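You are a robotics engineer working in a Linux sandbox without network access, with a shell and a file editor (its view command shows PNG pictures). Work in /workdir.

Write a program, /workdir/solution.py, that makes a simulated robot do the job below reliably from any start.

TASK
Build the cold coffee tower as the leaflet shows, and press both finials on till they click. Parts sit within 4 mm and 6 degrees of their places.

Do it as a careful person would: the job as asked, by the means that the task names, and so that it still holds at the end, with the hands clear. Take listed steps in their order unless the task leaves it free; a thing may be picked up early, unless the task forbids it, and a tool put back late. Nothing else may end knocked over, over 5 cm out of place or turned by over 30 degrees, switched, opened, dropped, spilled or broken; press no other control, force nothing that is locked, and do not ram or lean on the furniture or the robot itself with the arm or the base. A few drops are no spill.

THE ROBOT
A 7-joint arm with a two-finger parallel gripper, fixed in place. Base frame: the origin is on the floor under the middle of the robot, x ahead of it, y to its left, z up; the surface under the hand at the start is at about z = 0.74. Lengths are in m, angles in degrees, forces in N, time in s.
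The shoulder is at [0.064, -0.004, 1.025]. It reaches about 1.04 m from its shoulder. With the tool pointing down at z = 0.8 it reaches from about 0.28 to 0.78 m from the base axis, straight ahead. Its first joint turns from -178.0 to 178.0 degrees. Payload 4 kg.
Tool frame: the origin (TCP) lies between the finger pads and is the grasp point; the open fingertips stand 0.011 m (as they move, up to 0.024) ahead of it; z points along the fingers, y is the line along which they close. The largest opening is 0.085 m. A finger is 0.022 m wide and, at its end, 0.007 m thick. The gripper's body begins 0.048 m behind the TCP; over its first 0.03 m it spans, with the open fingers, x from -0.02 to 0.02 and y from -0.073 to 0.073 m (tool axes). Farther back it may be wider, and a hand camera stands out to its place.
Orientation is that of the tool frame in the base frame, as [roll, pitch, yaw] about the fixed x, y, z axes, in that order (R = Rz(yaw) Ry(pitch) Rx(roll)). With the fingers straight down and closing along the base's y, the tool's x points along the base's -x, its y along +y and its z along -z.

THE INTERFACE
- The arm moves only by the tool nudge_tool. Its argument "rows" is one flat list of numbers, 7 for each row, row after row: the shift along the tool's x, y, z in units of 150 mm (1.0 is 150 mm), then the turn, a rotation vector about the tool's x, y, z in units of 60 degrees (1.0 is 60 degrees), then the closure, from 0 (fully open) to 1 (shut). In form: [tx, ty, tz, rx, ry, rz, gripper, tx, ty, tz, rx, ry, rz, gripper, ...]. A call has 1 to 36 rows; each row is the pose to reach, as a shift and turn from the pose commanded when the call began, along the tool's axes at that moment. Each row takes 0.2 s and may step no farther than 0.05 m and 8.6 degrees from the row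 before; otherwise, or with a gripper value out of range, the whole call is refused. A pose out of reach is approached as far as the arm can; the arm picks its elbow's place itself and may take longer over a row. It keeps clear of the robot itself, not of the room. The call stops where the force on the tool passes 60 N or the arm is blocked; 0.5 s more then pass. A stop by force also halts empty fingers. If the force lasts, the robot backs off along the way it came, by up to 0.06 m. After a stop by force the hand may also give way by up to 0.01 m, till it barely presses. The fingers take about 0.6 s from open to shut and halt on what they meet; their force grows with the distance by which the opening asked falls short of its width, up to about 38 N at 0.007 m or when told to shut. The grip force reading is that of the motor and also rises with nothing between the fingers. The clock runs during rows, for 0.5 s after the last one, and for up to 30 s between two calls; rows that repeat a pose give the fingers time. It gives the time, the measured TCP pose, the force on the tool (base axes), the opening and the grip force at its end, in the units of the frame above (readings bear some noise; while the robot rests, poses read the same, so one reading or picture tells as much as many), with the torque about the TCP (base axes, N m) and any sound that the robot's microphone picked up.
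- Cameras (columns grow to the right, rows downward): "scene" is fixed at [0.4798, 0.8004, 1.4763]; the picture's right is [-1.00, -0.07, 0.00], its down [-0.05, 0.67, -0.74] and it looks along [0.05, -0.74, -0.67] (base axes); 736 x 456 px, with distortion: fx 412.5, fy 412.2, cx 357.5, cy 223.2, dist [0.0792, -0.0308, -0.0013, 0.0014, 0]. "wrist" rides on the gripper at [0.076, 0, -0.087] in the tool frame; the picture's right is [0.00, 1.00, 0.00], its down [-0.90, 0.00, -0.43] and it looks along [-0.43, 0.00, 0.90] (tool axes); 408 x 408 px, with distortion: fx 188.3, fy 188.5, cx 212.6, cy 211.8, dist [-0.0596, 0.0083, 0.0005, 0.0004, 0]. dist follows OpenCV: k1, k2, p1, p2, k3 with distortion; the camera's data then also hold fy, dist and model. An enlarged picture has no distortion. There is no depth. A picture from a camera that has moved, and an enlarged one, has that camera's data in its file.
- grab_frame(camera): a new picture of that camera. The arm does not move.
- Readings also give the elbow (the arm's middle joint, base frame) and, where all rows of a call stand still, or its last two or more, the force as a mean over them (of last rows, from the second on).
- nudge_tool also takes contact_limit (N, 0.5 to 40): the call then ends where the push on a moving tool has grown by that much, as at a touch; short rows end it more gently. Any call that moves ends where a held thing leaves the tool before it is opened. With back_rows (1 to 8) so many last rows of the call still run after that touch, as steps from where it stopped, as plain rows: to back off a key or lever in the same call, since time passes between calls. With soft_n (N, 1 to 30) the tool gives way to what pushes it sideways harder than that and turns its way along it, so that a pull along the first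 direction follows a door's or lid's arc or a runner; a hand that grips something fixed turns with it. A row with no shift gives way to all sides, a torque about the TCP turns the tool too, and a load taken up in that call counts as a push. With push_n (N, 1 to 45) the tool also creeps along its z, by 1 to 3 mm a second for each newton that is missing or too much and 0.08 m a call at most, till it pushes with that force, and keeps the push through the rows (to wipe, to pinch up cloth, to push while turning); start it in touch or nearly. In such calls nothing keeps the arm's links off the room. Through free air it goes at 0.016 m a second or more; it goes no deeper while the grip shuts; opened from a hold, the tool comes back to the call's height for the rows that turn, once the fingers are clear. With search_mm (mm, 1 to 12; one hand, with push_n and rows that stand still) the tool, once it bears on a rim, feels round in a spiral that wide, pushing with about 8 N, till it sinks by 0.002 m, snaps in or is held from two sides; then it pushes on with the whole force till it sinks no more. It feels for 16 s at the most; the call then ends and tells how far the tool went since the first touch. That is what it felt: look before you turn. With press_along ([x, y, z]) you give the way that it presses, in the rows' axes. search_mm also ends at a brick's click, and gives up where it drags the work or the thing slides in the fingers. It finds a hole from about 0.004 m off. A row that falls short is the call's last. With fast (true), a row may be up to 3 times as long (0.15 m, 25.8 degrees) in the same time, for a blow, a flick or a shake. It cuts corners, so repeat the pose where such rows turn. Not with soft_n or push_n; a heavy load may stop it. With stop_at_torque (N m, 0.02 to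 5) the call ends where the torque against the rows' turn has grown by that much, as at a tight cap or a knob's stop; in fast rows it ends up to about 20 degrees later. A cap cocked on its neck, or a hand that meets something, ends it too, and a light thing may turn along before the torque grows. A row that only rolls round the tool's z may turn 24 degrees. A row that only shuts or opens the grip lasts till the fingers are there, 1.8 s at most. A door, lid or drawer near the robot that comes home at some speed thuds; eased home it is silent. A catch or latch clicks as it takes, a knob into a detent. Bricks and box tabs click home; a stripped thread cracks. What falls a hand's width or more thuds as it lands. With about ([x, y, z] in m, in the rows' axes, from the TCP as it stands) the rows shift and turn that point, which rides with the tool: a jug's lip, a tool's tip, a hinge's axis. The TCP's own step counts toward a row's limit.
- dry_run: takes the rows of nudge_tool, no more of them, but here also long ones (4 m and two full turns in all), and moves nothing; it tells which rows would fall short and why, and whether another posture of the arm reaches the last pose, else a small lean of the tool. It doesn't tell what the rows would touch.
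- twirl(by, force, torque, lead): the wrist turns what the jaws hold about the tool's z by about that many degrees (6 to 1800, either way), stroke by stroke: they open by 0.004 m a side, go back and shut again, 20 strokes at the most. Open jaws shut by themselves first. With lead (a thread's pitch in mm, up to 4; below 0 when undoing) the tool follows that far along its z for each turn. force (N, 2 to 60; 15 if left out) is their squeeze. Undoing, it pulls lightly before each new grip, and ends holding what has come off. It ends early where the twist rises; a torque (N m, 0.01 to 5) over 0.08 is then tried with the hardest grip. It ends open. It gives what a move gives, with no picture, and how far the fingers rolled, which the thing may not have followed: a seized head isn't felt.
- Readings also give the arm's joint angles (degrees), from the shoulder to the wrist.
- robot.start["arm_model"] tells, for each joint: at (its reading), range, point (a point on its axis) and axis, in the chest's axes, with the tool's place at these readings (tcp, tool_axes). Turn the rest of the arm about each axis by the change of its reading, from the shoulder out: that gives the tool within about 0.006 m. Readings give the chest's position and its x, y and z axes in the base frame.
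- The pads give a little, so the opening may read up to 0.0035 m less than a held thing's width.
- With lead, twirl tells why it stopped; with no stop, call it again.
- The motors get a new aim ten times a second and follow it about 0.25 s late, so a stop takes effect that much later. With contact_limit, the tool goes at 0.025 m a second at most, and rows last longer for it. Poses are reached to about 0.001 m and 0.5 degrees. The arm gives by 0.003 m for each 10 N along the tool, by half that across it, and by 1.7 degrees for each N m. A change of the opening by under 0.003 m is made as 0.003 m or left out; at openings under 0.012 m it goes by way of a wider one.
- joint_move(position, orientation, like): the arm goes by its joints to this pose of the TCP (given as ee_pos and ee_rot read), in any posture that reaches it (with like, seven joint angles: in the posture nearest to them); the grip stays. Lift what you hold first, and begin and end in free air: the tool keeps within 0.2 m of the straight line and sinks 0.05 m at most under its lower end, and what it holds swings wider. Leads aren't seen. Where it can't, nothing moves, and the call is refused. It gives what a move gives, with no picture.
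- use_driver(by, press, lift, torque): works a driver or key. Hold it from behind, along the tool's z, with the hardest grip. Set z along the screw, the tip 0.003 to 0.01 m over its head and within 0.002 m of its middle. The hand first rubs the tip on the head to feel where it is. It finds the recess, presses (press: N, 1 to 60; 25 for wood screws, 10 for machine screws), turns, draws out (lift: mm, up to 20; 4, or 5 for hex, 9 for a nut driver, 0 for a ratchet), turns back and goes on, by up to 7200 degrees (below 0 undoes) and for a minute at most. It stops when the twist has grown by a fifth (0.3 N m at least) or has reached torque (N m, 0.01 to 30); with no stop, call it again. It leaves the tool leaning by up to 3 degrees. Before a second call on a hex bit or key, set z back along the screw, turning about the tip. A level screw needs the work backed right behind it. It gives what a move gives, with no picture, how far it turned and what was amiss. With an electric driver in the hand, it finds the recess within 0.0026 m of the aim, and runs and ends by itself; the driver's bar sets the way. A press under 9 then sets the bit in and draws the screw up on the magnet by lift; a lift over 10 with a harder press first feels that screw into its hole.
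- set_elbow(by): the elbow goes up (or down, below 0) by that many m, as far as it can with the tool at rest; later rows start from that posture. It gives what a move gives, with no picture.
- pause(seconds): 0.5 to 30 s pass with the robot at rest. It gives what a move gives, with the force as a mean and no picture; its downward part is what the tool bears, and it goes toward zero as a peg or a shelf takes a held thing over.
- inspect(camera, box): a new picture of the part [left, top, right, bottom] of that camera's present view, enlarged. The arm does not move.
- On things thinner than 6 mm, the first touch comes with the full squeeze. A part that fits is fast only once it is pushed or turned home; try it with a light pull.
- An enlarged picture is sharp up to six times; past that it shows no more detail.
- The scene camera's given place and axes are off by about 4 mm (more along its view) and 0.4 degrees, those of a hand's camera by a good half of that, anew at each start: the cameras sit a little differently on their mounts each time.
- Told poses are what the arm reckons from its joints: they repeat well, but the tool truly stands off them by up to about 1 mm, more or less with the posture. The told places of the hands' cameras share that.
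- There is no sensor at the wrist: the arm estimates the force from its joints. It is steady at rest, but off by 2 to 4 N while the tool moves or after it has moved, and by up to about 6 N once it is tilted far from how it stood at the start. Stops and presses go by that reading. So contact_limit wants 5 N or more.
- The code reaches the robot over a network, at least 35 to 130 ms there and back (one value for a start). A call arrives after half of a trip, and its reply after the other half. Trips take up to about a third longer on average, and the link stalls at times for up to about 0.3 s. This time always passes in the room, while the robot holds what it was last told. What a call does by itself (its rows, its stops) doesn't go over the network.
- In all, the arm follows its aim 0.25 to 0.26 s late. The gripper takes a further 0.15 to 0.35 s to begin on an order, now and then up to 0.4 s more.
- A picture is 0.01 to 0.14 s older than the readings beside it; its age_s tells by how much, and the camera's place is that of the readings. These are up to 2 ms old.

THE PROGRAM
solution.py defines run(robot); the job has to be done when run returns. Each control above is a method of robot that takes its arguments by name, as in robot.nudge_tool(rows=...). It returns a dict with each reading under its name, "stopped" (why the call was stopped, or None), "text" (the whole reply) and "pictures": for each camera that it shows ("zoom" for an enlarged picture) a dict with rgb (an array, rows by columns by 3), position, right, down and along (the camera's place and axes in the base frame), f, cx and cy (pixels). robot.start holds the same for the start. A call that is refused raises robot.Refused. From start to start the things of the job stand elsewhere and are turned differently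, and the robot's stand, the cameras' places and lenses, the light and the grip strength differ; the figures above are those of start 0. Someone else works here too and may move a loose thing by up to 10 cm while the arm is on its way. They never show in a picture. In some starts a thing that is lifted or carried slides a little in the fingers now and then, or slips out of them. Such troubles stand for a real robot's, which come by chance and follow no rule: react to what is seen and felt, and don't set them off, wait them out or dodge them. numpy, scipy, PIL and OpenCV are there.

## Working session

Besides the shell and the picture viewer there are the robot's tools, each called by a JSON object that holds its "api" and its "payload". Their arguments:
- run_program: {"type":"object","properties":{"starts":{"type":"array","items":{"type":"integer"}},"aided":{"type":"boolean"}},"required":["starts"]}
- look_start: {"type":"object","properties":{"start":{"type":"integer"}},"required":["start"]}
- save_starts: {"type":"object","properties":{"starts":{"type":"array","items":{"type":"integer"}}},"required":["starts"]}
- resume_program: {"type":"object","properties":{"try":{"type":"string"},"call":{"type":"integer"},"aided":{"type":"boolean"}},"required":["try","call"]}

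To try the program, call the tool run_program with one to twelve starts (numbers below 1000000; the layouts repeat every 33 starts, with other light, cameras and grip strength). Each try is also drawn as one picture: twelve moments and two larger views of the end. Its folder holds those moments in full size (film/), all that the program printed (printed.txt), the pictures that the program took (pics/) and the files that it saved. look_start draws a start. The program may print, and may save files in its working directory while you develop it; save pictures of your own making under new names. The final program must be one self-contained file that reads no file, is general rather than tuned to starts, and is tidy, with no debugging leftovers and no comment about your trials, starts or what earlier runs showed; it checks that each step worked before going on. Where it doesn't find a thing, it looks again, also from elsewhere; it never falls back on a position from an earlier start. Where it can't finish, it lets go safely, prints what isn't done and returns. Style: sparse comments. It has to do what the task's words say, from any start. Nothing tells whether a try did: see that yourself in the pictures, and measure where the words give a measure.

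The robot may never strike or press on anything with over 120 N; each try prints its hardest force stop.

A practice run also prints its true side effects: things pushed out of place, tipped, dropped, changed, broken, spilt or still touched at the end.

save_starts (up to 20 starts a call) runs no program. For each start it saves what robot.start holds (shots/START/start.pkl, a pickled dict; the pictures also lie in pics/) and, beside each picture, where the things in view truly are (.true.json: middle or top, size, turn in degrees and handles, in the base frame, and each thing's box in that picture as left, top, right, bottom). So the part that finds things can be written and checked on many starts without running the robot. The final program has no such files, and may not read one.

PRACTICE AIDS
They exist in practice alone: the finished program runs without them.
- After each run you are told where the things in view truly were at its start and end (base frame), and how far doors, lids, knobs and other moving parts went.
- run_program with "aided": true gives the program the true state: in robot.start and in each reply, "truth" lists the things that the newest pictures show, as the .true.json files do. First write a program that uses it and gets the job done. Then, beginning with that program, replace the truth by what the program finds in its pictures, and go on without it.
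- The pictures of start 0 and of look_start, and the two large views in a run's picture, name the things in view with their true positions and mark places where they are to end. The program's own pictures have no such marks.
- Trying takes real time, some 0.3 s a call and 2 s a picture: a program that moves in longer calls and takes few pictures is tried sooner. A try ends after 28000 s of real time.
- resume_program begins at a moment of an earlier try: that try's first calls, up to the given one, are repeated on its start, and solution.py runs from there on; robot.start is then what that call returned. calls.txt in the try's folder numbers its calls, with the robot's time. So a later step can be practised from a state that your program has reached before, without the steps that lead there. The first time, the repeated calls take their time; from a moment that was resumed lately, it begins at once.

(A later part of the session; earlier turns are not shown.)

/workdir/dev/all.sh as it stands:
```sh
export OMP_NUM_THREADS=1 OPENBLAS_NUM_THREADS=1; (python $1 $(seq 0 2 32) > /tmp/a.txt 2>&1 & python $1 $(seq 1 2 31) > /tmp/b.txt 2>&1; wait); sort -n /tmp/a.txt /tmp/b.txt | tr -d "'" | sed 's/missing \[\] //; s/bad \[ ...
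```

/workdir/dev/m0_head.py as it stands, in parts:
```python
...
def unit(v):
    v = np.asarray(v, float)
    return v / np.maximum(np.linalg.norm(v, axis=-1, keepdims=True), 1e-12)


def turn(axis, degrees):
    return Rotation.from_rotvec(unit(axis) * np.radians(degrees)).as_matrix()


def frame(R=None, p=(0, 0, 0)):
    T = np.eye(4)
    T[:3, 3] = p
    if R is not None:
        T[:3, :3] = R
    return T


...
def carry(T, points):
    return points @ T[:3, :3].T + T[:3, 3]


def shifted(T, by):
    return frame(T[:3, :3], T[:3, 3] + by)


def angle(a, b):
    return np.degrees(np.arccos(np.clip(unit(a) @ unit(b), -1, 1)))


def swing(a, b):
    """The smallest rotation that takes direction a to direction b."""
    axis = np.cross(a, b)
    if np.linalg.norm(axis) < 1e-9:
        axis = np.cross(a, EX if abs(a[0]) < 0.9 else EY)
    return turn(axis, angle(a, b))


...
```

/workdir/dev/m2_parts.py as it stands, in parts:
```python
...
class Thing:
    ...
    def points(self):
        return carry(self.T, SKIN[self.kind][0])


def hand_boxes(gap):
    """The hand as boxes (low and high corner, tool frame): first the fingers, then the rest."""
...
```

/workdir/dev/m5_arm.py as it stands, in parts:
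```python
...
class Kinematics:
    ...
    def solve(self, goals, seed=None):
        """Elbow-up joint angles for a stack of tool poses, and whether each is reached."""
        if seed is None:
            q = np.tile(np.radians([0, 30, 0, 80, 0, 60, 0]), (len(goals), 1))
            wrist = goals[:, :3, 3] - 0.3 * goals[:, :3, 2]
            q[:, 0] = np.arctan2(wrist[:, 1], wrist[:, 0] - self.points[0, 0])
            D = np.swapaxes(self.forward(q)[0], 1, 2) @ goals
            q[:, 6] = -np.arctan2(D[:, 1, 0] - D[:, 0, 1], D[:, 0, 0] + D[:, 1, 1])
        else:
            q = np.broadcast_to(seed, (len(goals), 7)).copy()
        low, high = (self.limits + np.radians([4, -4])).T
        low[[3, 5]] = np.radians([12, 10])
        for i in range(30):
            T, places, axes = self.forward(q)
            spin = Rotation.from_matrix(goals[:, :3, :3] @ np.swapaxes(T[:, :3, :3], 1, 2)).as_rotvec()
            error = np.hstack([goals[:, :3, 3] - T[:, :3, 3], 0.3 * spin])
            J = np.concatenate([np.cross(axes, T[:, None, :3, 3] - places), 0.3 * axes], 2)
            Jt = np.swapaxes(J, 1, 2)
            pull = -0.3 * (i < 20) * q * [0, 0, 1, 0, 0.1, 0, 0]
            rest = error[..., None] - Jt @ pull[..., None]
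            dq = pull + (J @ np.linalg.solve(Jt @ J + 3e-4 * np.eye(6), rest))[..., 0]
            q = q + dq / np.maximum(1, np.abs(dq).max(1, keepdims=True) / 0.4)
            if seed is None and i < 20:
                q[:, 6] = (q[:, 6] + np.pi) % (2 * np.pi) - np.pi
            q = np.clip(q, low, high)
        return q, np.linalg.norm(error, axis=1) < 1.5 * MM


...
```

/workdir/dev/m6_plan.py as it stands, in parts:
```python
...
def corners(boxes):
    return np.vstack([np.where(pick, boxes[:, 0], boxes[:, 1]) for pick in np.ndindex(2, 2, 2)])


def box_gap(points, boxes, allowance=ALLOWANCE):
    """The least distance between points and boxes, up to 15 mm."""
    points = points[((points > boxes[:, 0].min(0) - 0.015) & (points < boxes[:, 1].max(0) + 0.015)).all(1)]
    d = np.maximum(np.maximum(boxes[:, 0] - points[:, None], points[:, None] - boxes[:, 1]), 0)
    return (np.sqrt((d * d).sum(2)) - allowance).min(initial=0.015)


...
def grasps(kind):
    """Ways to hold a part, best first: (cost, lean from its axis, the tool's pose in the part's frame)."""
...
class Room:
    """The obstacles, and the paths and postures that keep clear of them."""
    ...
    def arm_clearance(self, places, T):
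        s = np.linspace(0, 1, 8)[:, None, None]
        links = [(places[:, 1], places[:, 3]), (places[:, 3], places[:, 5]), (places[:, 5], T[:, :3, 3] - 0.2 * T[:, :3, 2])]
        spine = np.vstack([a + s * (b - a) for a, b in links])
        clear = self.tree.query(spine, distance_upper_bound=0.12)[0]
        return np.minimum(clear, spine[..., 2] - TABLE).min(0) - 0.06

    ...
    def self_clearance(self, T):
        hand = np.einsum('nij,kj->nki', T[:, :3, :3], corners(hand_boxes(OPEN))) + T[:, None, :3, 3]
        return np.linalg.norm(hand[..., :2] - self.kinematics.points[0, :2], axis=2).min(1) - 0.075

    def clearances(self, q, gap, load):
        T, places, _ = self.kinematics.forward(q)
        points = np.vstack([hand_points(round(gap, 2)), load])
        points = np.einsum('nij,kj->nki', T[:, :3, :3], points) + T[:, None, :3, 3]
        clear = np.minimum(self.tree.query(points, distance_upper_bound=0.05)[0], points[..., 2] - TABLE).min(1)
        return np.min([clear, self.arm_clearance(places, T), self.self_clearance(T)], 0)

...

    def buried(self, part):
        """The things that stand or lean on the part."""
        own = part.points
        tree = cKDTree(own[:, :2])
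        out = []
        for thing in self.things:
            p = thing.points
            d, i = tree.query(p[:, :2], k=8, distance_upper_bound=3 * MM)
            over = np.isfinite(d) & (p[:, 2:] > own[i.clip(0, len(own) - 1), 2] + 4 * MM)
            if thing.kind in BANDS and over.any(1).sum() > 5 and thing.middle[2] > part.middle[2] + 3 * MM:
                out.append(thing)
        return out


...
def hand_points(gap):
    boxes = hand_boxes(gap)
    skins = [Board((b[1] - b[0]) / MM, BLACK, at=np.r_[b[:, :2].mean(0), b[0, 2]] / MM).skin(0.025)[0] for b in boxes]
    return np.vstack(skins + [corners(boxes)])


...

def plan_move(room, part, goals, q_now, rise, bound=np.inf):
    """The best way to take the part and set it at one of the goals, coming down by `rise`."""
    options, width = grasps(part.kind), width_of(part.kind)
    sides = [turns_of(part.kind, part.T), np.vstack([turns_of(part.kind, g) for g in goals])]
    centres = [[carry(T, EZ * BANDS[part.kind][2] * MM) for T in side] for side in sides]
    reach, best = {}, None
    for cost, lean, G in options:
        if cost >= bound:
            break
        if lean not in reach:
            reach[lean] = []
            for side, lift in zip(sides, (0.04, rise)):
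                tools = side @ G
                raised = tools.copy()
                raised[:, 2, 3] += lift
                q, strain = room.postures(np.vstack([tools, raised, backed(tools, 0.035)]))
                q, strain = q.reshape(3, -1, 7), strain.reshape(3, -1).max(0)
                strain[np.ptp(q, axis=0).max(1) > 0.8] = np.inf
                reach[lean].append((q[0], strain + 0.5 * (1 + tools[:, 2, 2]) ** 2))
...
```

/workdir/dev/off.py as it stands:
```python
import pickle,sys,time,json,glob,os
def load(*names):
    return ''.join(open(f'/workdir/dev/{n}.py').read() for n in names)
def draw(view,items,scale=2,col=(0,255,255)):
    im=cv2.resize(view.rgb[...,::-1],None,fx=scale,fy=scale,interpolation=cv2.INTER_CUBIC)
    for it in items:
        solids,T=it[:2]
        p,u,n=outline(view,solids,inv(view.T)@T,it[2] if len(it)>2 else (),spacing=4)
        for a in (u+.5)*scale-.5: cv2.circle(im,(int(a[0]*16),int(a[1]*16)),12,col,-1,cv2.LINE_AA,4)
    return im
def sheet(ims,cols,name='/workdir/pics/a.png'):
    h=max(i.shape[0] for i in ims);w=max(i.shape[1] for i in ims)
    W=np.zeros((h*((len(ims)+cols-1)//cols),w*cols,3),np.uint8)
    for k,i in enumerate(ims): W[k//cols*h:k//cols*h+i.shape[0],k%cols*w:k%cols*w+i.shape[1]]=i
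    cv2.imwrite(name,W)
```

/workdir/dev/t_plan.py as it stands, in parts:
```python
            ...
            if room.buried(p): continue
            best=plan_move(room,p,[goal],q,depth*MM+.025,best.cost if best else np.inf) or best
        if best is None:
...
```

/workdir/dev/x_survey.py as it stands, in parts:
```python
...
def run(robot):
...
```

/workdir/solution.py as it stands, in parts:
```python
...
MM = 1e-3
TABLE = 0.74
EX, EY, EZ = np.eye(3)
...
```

```bash
cd /workdir
cat > /tmp/prof.py <<'E'
import cProfile,pstats,sys
sys.argv=['x','0']
cProfile.run(compile(open('dev/t_plan.py').read(),'t','exec'),'/tmp/p.out')
pstats.Stats('/tmp/p.out').sort_stats('cumtime').print_stats(18)
E
export OMP_NUM_THREADS=1 OPENBLAS_NUM_THREADS=1; python /tmp/prof.py | cut -c1-130 | tail -22
```

```text
   ncalls  tottime  percall  cumtime  percall filename:lineno(function)
    401/1    0.055    0.000   58.421   58.421 {built-in method builtins.exec}
        1    0.009    0.009   58.421   58.421 t:1(<module>)
       25    0.522    0.021   41.370    1.655 <string>:1014(plan_move)
    12649    1.324    0.000   23.503    0.002 <string>:902(access)
    79906   11.634    0.000   20.237    0.000 <string>:836(box_gap)
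      998    3.535    0.004   18.275    0.018 <string>:460(solve)
       38    0.051    0.001   14.920    0.393 <string>:953(route)
      350    0.033    0.000   10.269    0.029 <string>:931(postures)
   723470    9.245    0.000    9.245    0.000 {method 'reduce' of 'numpy.ufunc' objects}
    30991    7.040    0.000    8.172    0.000 <string>:448(forward)
       13    1.648    0.127    6.214    0.478 <string>:843(grasps)
      159    5.018    0.032    5.930    0.037 <string>:946(clearances)
   200656    0.112    0.000    4.703    0.000 {method 'sum' of 'numpy.ndarray' objects}
    80376    0.054    0.000    3.477    0.000 {method 'all' of 'numpy.ndarray' objects}
   160620    1.799    0.000    1.799    0.000 <string>:38(carry)
```

```bash
cd /workdir; python - <<'E'
s=open('dev/m5_arm.py').read()
s=s.replace("""        for i in range(30):
            T, places""","""        for i in range(24 if seed is None else 14):
            T, places""")
s=s.replace("""            J = np.concatenate""","""            if seed is not None and np.abs(error).max() < 0.1 * MM:
                break
            J = np.concatenate""")
s=s.replace("pull = -0.3 * (i < 20) * q","pull = -0.3 * (seed is None and i < 16) * q").replace("if seed is None and i < 20:","if seed is None and i < 16:")
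open('dev/m5_arm.py','w').write(s)
s=open('dev/m6_plan.py').read()
s=s.replace("def plan_move(room, part, goals, q_now, rise, bound=np.inf):\n    \"\"\"The best way to take the part and set it at one of the goals, coming down by `rise`.\"\"\"",
"def plan_move(room, part, goals, q_now, rise, ledge=-np.inf, bound=np.inf):\n    \"\"\"The best way to take the part and set it at one of the goals, coming down by `rise`.\n    The fingers stay above `ledge`, a height on the part.\"\"\"")
s=s.replace("""        if lean not in reach:
""","""        if carry(G, pads)[:, 2].min() < ledge + 1.2 * MM:
            continue
        if lean not in reach:
""").replace("    reach, best = {}, None\n","    pads, reach, best = corners(hand_boxes(width)[:2]), {}, None\n")
s=s.replace("""    points = points[((points > boxes[:, 0].min(0) - 0.015) & (points < boxes[:, 1].max(0) + 0.015)).all(1)]
    d = np.maximum(np.maximum(boxes[:, 0] - points[:, None], points[:, None] - boxes[:, 1]), 0)
    return (np.sqrt((d * d).sum(2)) - allowance).min(initial=0.015)
""","""    points = points[points[:, 2] < boxes[:, 1, 2].max() + 0.015].T[:, None]
    low, high = boxes[:, 0].T[..., None], boxes[:, 1].T[..., None]
    d = np.maximum(np.maximum(low - points, points - high), 0) ** 2
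    return min(0.015, (np.sqrt((d[0] + d[1] + d[2]).min(1, initial=1)) - allowance).min())
""")
open('dev/m6_plan.py','w').write(s)
s=open('dev/t_plan.py').read()
s=s.replace("depth*MM+.025,best.cost","depth*MM+.025,-9 if kind=='shelf' else 0 if 'post' in kind or kind=='finial' else depth*MM,best.cost")
open('dev/t_plan.py','w').write(s)
E
bash dev/all.sh dev/t_plan.py
```

```text
0 36s 
1 50s valve c1.4 l0 R1
2 17s 
3 16s 
4 17s finial c4.7 l90; valve c1.5 l24 R2
5 20s finial c4.3 l-78 R1; valve c1.2 l0 R1
6 26s finial c5.0 l-78 R1 R2; valve c1.2 l0 R1; lid c1.7 l12 R2
7 15s finial c5.5 l90
8 19s short post c4.3 l-90; NO short post [0.56 0.3 ] t90 []; disc c4.6 l-45; finial c5.8 l-90
9 18s finial c3.7 l66 R2; flask c1.8 l-55 R2
10 16s finial c4.2 l-78
11 17s 
12 17s NO short post [0.76 0.17] t89 []; finial c4.8 l90
13 17s finial c4.7 l-90; valve c1.3 l0 R1
14 16s 
15 31s short post c4.1 l-78 R2; finial c4.9 l-90 R1; valve c1.2 l0 R1
16 16s 
17 15s finial c3.6 l55 R2; valve c1.8 l35 R1
18 16s 
19 17s finial c4.8 l90
20 21s shelf c1.8 l0 R2; finial c4.4 l-78; valve c1.4 l-12 R1
21 16s finial c5.0 l-90
22 16s finial c5.0 l90
23 15s finial c4.9 l90
24 14s finial c3.5 l55 R2
25 16s 
26 16s finial c4.3 l78
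27 18s NO beaker [ 0.73 -0.31] t90 []; finial c5.1 l90; lid c1.9 l24 R1
28 17s valve c1.6 l24 R1
29 18s 
30 15s finial c4.9 l-78
31 18s finial c3.2 l45 R2; valve c1.2 l0 R1
32 18s valve c1.4 l12 R1
```

```bash
cd /workdir; python - <<'E'
s=open('dev/m6_plan.py').read()
a=s.index("    def clearances(self");b=s.index("    def buried")
s=s[:a]+'''    def clearances(self, q, gap, load=np.zeros((0, 3))):
        """For rows of joint angles: the distance to the nearest obstacle, and the height over the table."""
        T, places, _ = self.kinematics.forward(q)
        points = np.vstack([hand_points(round(gap, 2)), load])
        points = points @ np.swapaxes(T[:, :3, :3], 1, 2) + T[:, None, :3, 3]
        clear = self.tree.query(points, distance_upper_bound=0.032)[0].min(1)
        return (np.min([clear, self.arm_clearance(places, T), self.self_clearance(T)], 0),
                points[..., 2].min(1) - TABLE)

    def route(self, A, qa, B, qb, gap, held=None, level=True):
        """Legs of tool poses from A to B that keep clear of everything, or None. With `level`,
        a held thing (its pose given in the tool's frame) that is upright at both ends is kept so."""
        solve, forward = self.kinematics.solve, self.kinematics.forward
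        load = held.points[::5] if held else np.zeros((0, 3))
        level = level and held and max(angle((T @ held.T)[:3, 2], EZ) for T in (A, B)) < 10
        clear_ends, high_ends = self.clearances(np.array([qa, qb]), gap, load)

        def passable(poses, q):
            gone = np.linalg.norm(poses[:, :3, 3] - np.array([A, B])[:, None, :3, 3], axis=2)
            clear, high = self.clearances(q, gap, load)
            need = (0.7 * clear_ends.clip(0, 0.03)[:, None] + 0.2 * np.maximum(0, gone - 0.05)).min(0)
            floor = (high_ends[:, None] - 0.01 + 0.5 * np.maximum(0, gone - 0.03)).min(0)
            return ((clear >= np.minimum(need, 0.03) - MM) & (high >= np.minimum(floor, 0.11))).all()

        def exits(T, q):
            out = [(0, T[None], q)]
            inward = -unit(T[:3, 3] * [1, 1, 0])
            for way in (EZ, unit(EZ + 0.6 * inward), unit(0.5 * EZ - T[:3, 2])):
                poses = np.array([shifted(T, way * d) for d in np.arange(0, 0.37, 0.015)])
                qs, ok = solve(poses, q)
                for n in (4, 8, 13, 18, 24):
                    if not (ok[1:n + 1].all() and np.abs(qs[n] - q).max() < 1.3 and passable(poses[:n + 1], qs[:n + 1])):
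                        break
                    out.append((n * 0.015 + 0.03, poses[:n + 1], qs[n]))
            return out

        def swept(q0, q1):
            q = q0 + (q1 - q0) * np.linspace(0, 1, 3 + int(np.abs(q1 - q0).max() / 0.035))[:, None]
            poses = forward(q)[0]
            if level:
                poses[:, :3, :3] = [swing((T @ held.T)[:3, 2], EZ) @ T[:3, :3] for T in poses]
                q, ok = solve(poses, q)
                if not ok.all() or np.abs(np.diff(q, axis=0)).max() > 0.3:
                    return None
            return poses if passable(poses[::4], q[::4]) and passable(poses, q) else None

        def span(q0, q1):
            return np.linalg.norm((q1 - q0) * [0.5, 0.5, 0.3, 0.4, 0.3, 0.3, 0.15])

        direct = swept(qa, qb)
        if direct is not None:
            return [direct, B[None]]
        starts, ends = exits(A, qa), exits(B, qb)
        pairs = sorted(((a, b) for a in starts for b in ends), key=lambda p: p[0][0] + p[1][0] + span(p[0][2], p[1][2]))
        for a, b in pairs[:40] + pairs[40::3]:
            middle = swept(a[2], b[2])
            if middle is not None:
                return [a[1], middle, b[1][::-1]]
        down = np.diag([-1.0, 1, -1])
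        stops = [frame(turn(EZ, heading) @ turn(EY, -lean) @ down @ turn(EZ, 180), turn(EZ, heading) @ [r, 0, z])
                 for heading in range(-60, 61, 20) for r, z, lean in ((0.36, 1.0, 0), (0.36, 1.22, 0), (0.52, 1.25, 20))]
        qs, ok = solve(np.array(stops))
        qs[:, 6] = (qa[6] + qb[6]) / 2
        for q in sorted(qs[ok], key=lambda q: span(qa, q) + span(q, qb)):
            halves = []
            for options in (starts, ends):
                ranked = sorted(options, key=lambda e: e[0] + span(e[2], q))
                halves.append(next(((e[1], way) for e in ranked if (way := swept(e[2], q)) is not None), None))
                if halves[-1] is None:
                    break
            else:
                return [*halves[0], halves[1][1][::-1], halves[1][0][::-1]]
        return self.route(A, qa, B, qb, gap, held, False) if level and held.kind != 'basket' else None

'''+s[b:]
open('dev/m6_plan.py','w').write(s)
E
bash dev/all.sh dev/t_plan.py | grep -E "R1|R2|NO|Error|line"; awk '{print $2}' /tmp/a.txt | tr '\n' ' '
```

```text
8 17s short post c4.3 l-90; NO short post [0.56 0.3 ] t90 []; disc c4.6 l-45; finial c5.8 l-90
12 16s NO short post [0.76 0.17] t89 []; finial c4.8 l90
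27 19s NO beaker [ 0.73 -0.31] t90 []; finial c5.1 l90
20s 13s 12s 15s 17s 14s 16s 15s 14s 16s 21s 17s 14s 15s 16s 15s 18s 
```

```bash
cd /workdir; ls dev; wc -l dev/m*.py; cat dev/m0_head.py dev/m1_solids.py dev/m2_parts.py
```

```text
all.sh
base.py
col0.npz
col1.npz
data.py
found
kin0.py
m0_head.py
m1_solids.py
m2_parts.py
m3_fit.py
m4_colour.py
m4_find.py
m5_arm.py
m6_plan.py
off.py
shapes0.py
t1.py
t2.py
t3.py
t4.py
t_cal.py
t_cal2.py
t_col.py
t_col2.py
t_find.py
t_pal.py
t_plan.py
t_shape.py
t_show.py
x_lift.py
x_survey.py
   70 dev/m0_head.py
  130 dev/m1_solids.py
   74 dev/m2_parts.py
  111 dev/m3_fit.py
   43 dev/m4_colour.py
  308 dev/m4_find.py
   70 dev/m5_arm.py
  276 dev/m6_plan.py
 1082 total
"""Builds the cold coffee tower of the leaflet: finds the parts with the hand camera, plans a grasp
that also suits each part's place, and checks every step by sight and touch."""
from collections import namedtuple
from functools import cache

import cv2
import numpy as np
from scipy import ndimage
from scipy.spatial import cKDTree
from scipy.spatial.transform import Rotation

MM = 1e-3
TABLE = 0.74
EX, EY, EZ = np.eye(3)


def unit(v):
    v = np.asarray(v, float)
    return v / np.maximum(np.linalg.norm(v, axis=-1, keepdims=True), 1e-12)


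def turn(axis, degrees):
    return Rotation.from_rotvec(unit(axis) * np.radians(degrees)).as_matrix()


def frame(R=None, p=(0, 0, 0)):
    T = np.eye(4)
    T[:3, 3] = p
    if R is not None:
        T[:3, :3] = R
    return T


def inv(T):
    return frame(T[:3, :3].T, -T[:3, :3].T @ T[:3, 3])


def carry(T, points):
    return points @ T[:3, :3].T + T[:3, 3]


def shifted(T, by):
    return frame(T[:3, :3], T[:3, 3] + by)


def angle(a, b):
    return np.degrees(np.arccos(np.clip(unit(a) @ unit(b), -1, 1)))


def swing(a, b):
    """The smallest rotation that takes direction a to direction b."""
    axis = np.cross(a, b)
    if np.linalg.norm(axis) < 1e-9:
        axis = np.cross(a, EX if abs(a[0]) < 0.9 else EY)
    return turn(axis, angle(a, b))


def twist(x):
    return frame(Rotation.from_rotvec(x[3:]).as_matrix(), x[:3])


def untwist(T):
    return np.r_[T[:3, 3], Rotation.from_matrix(T[:3, :3]).as_rotvec()]


def ring(n):
    a = np.linspace(0, 2 * np.pi, n, endpoint=False)
    return np.c_[np.cos(a), np.sin(a), np.zeros(n)]


# ---------------------------------------------------------------- solids

class Lathe:
    """A turned solid. The profile (mm) runs from the foot outward and up, as (r, z, colour)."""

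    def __init__(self, profile, at=(0, 0), clear=False):
        self.r, self.z = np.array([p[:2] for p in profile], float).T * MM
        self.colour = []
        for p in profile[:-1]:
            self.colour.append(p[2] if len(p) > 2 else self.colour[-1])
        self.at = np.r_[at, 0] * MM
        self.clear = clear
        self.dr, self.dz = np.diff(self.r), np.diff(self.z)
        self.normal = unit(np.c_[self.dz, -self.dr])

    def edges(self, eye, step):
        eye = eye - self.at
        points, tangents = [], []
        last = len(self.dr) - 1
        for i in np.flatnonzero(self.r > 0):
            a, b = max(i - 1, 0), min(i, last)
            u = ring(max(12, int(2 * np.pi * self.r[i] / step)))
            p = u * self.r[i] + EZ * self.z[i]
            if a != b and self.normal[a] @ self.normal[b] > 0.9 and self.colour[a] == self.colour[b]:
                facing = [((u * n[0] + EZ * n[1]) * (eye - p)).sum(1) > 0 for n in self.normal[[a, b]]]
                u, p = u[facing[0] != facing[1]], p[facing[0] != facing[1]]
            points.append(p)
            tangents.append(np.c_[-u[:, 1], u[:, 0], u[:, 2]])
        for i in np.flatnonzero(self.normal[:, 0] > 0.1):
            nr, nz = self.normal[i]
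            c = (self.r[i] - nz * (eye[2] - self.z[i]) / nr) / max(np.hypot(eye[0], eye[1]), 1e-9)
            n = int(np.hypot(self.dr[i], self.dz[i]) / step + 0.5)
            if abs(c) < 1 and n:
                t = (np.arange(n)[:, None] + 0.5) / n
                for a in np.arctan2(eye[1], eye[0]) + np.array([-1, 1]) * np.arccos(c):
                    u = np.array([np.cos(a), np.sin(a), 0])
                    along = u * self.dr[i] + EZ * self.dz[i]
                    points.append(u * self.r[i] + EZ * self.z[i] + t * along)
                    tangents.append(np.tile(unit(along), (n, 1)))
        return np.vstack(points) + self.at, np.vstack(tangents)

    def trace(self, eye, rays):
        """How far along each ray the solid is first met, and with which colour."""
        o = eye - self.at
        with np.errstate(all='ignore'):
            k = self.dr / self.dz
            r0 = self.r[:-1] + k * (o[2] - self.z[:-1])
            kz = k * rays[:, 2:]
            a = (rays[:, :2] ** 2).sum(1, keepdims=True) - kz ** 2
            b = (rays[:, :2] @ o[:2])[:, None] - r0 * kz
            root = np.sqrt(b ** 2 - a * (o[:2] @ o[:2] - r0 ** 2))
            t = (-b - np.sign(self.dz) * root) / a
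            s = (o[2] + t * rays[:, 2:] - self.z[:-1]) / self.dz
            flat = self.dz == 0
            tf = (self.z[:-1][flat] - o[2]) / rays[:, 2:]
            t[:, flat] = tf
            s[:, flat] = (np.hypot(o[0] + tf * rays[:, :1], o[1] + tf * rays[:, 1:2])
                          - self.r[:-1][flat]) / self.dr[flat]
        t[~((s >= 0) & (s <= 1) & (t > 0))] = np.inf
        return t.min(1), np.array(self.colour)[t.argmin(1)]

    def skin(self, step):
        """Points on the surface, with their normals and colours."""
        points, normals, colours = [], [], []
        for i, (nr, nz) in enumerate(self.normal):
            n = int(np.hypot(self.dr[i], self.dz[i]) / step + 0.7)
            for t in (np.arange(n) + 0.5) / max(n, 1):
                r = self.r[i] + t * self.dr[i]
                u = ring(max(3, int(2 * np.pi * r / step + 0.5)))
                points.append(u * r + EZ * (self.z[i] + t * self.dz[i]) + self.at)
                normals.append(u * nr + EZ * nz)
                colours += [self.colour[i]] * len(u)
        return np.vstack(points), np.vstack(normals), np.array(colours)


class Board:
    """A box (mm) that stands on z = 0, with upright holes (x, radius) along its middle line."""
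    clear = False

    def __init__(self, size, colour, holes=(), at=(0, 0, 0)):
        self.half = np.array(size, float) * MM / 2
        self.mid = np.array(at) * MM + EZ * self.half[2]
        self.colour = colour
        self.holes = np.array(holes, float).reshape(-1, 2) * MM

    def hole_at(self, p):
        index = np.full(len(p), -1)
        for i, (x, r) in enumerate(self.holes):
            index[np.hypot(p[:, 0] - x, p[:, 1]) < r] = i
        return index

    def edges(self, eye, step):
        points, tangents = [], []
        for i, e in enumerate(np.eye(3)):
            n = max(1, int(2 * self.half[i] / step))
            t = (np.arange(n)[:, None] + 0.5) / n * 2 - 1
            for a, b in ((1, 1), (1, -1), (-1, 1), (-1, -1)):
                points.append((t * e + a * np.roll(e, 1) + b * np.roll(e, 2)) * self.half)
                tangents.append(np.tile(e, (n, 1)))
        for x, r in self.holes:
            u = ring(max(12, int(2 * np.pi * r / step)))
            for z in (-self.half[2], self.half[2]):
                points.append(u * r + [x, 0, z])
                tangents.append(np.c_[-u[:, 1], u[:, 0], u[:, 2]])
        return np.vstack(points) + self.mid, np.vstack(tangents)

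    def trace(self, eye, rays):
        o = eye - self.mid
        with np.errstate(all='ignore'):
            a, b = (-self.half - o) / rays, (self.half - o) / rays
            t, out = np.minimum(a, b).max(1), np.maximum(a, b).min(1)
            miss = ~((t < out) & (t > 0))
            first, second = self.hole_at(o + t[:, None] * rays), self.hole_at(o + out[:, None] * rays)
        t = np.where(first >= 0, out, t)
        t[miss | ((first >= 0) & (first == second))] = np.inf
        return t, np.full(len(t), self.colour)

    def skin(self, step):
        points, normals = [], []
        ticks = [((np.arange(n) + 0.5) / n * 2 - 1) for n in np.maximum(1, (2 * self.half / step + 0.5).astype(int))]
        for i, e in enumerate(np.eye(3)):
            for side in (-1, 1):
                grid = np.meshgrid(*[[side] if j == i else ticks[j] for j in range(3)])
                points.append(np.stack(grid, -1).reshape(-1, 3) * self.half)
                normals.append(np.tile(e * side, (len(points[-1]), 1)))
        points, normals = np.vstack(points), np.vstack(normals)
        keep = self.hole_at(points) < 0
        return points[keep] + self.mid, normals[keep], np.full(keep.sum(), self.colour)


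# ---------------------------------------------------------------- the kit (mm; z = 0 at each part's foot)

GREEN, WOOD, BRASS, PINE, WHITE, BLACK, AQUA, BLUE, AMBER, GROUNDS, STEEL, PAPER = range(12)
PIN_X = 70


def post(body):
    return [Lathe([(0, 21, BLACK), (5.5, 21), (5.5, 1.5, BRASS), (7, 0), (11, 0), (11, 20, WOOD), (10.8, body),
                   (5, body, BRASS), (5, body + 28), (3.2, body + 30), (0, body + 30)])]


SOLIDS = {
    'base': [Board((199, 129, 19.6), WOOD), Lathe([(34, 20, BRASS), (34, 23), (29.8, 23), (29.8, 20)])]
            + [Lathe([(5, 20, BRASS), (5, 38), (3.2, 40), (0, 40)], (x, 0)) for x in (-PIN_X, PIN_X)],
    'shelf': [Board((176, 56, 12), WOOD, [(-PIN_X, 5.6), (0, 16.8), (PIN_X, 5.6)])],
    'short post': post(50),
    'medium post': post(90),
    'long post': post(115),
    'carafe': [Lathe([(0, 0, AQUA), (26, 0), (27.7, 4), (27.7, 50), (20, 61)], clear=True),
               Lathe([(17, 61, BLACK), (20, 61), (20, 72), (17, 72), (17, 61)])],
    'funnel': [Lathe([(0, 0, WHITE), (2.8, 0), (15.7, 17), (15.7, 26), (22, 26), (25.6, 34), (25.6, 52),
                      (22, 52), (22, 34), (0, 34)])],
    'beaker': [Lathe([(0, 0, AMBER), (13, 0), (15.8, 3), (15.8, 15), (27, 15), (27, 77), (24, 77), (24, 20),
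                      (0, 20)], clear=True)],
    'basket': [Lathe([(0, 0, STEEL), (20, 0), (23.1, 6), (23.1, 45), (27.1, 45), (27.1, 57), (24, 57, GROUNDS),
                      (23.6, 49), (0, 49)])],
    'disc': [Lathe([(0, 0, BLACK), (21, 0), (23.2, 3), (23.2, 6), (27.4, 6), (27.4, 15), (0, 15)])],
    'finial': [Lathe([(0, 19, BLACK), (5.5, 19), (5.5, 1.5, BRASS), (7, 0), (11, 0), (10.9, 20), (9.6, 25),
                      (3.8, 31), (0, 31)])],
    'valve': [Lathe([(0, 0, BRASS), (2.3, 0), (7, 7.5), (7, 14), (13, 14), (15.6, 17), (15.6, 26), (22.6, 26),
                     (22.6, 48), (18, 48), (16.5, 46.5), (16.5, 33), (0, 33)])],
    'flask': [Lathe([(0, 0, BLUE), (13, 0), (15.8, 3), (15.8, 14), (21, 14), (29, 24), (29, 80), (26, 80),
                     (26, 24), (0, 24)], clear=True)],
    'lid': [Lathe([(0, 0, WOOD), (23, 0), (25.2, 3), (25.2, 7), (29, 7), (29, 12), (26.6, 14), (9, 14, BRASS),
                   (9, 26), (6, 29), (0, 29)])],
    'rack': [Board((310, 80, 30), PINE, [(x, 17.2) for x in (-117, -39, 39, 117)])],
    'peg board': [Board((299, 59.6, 11.5), PINE)]
                 + [Lathe([(4.8, 12, PINE), (4.8, 25), (3, 27), (0, 27)], (x, 0)) for x in range(-125, 126, 50)],
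    'leaflet': [Board((420, 297, 3), PAPER, at=(0, 148.5, -3))],
}
BOARDS = ('leaflet', 'rack', 'peg board', 'base', 'shelf')
SKIN = {kind: [np.concatenate(a) for a in zip(*[s.skin((8 if kind in BOARDS else 4) * MM) for s in solids])]
        for kind, solids in SOLIDS.items()}
BOUNDS = {kind: np.array([skin[0].min(0), skin[0].max(0)]) for kind, skin in SKIN.items()}
COUNT = {kind: 3 if kind == 'shelf' else 2 if kind == 'finial' or 'post' in kind else 1 for kind in SOLIDS}


class Thing:
    def __init__(self, kind, T):
        self.kind, self.T, self.solids = kind, T, SOLIDS[kind]

    @property
    def middle(self):
        return carry(self.T, BOUNDS[self.kind].mean(0))

    @property
    def tilt(self):
        return angle(self.T[:3, 2], EZ)

    @property
    def points(self):
        return carry(self.T, SKIN[self.kind][0])


def hand_boxes(gap):
    """The hand as boxes (low and high corner, tool frame): first the fingers, then the rest."""
    y = gap / MM / 2
    tip = 24.3 - 13.3 * (y / 42.5) ** 2.7
    finger = [[(-11, y, tip - 38), (11, y + 7.5, tip)], [(-11, y + 7, tip - 45), (11, y + 14, tip - 7)],
              [(-19, y + 4, -80), (19, y + 33, tip - 40)], [(-19, y / 2 + 8, -80), (19, y + 8, tip / 2 - 56)]]
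    mirrored = [[(a[0], -b[1], a[2]), (b[0], -a[1], b[2])] for a, b in finger]
    body = [[(-20, -60, -100), (20, 60, -68)], [(-40, -40, -200), (40, 40, -93)], [(-30, -38, -95), (30, 38, -72)],
            [(-58, -17, -122), (-35, 17, -82)], [(35, -14, -130), (97, 14, -80)], [(35, -46, -175), (80, 46, -128)]]
    return np.array(finger + mirrored + body) * MM
```

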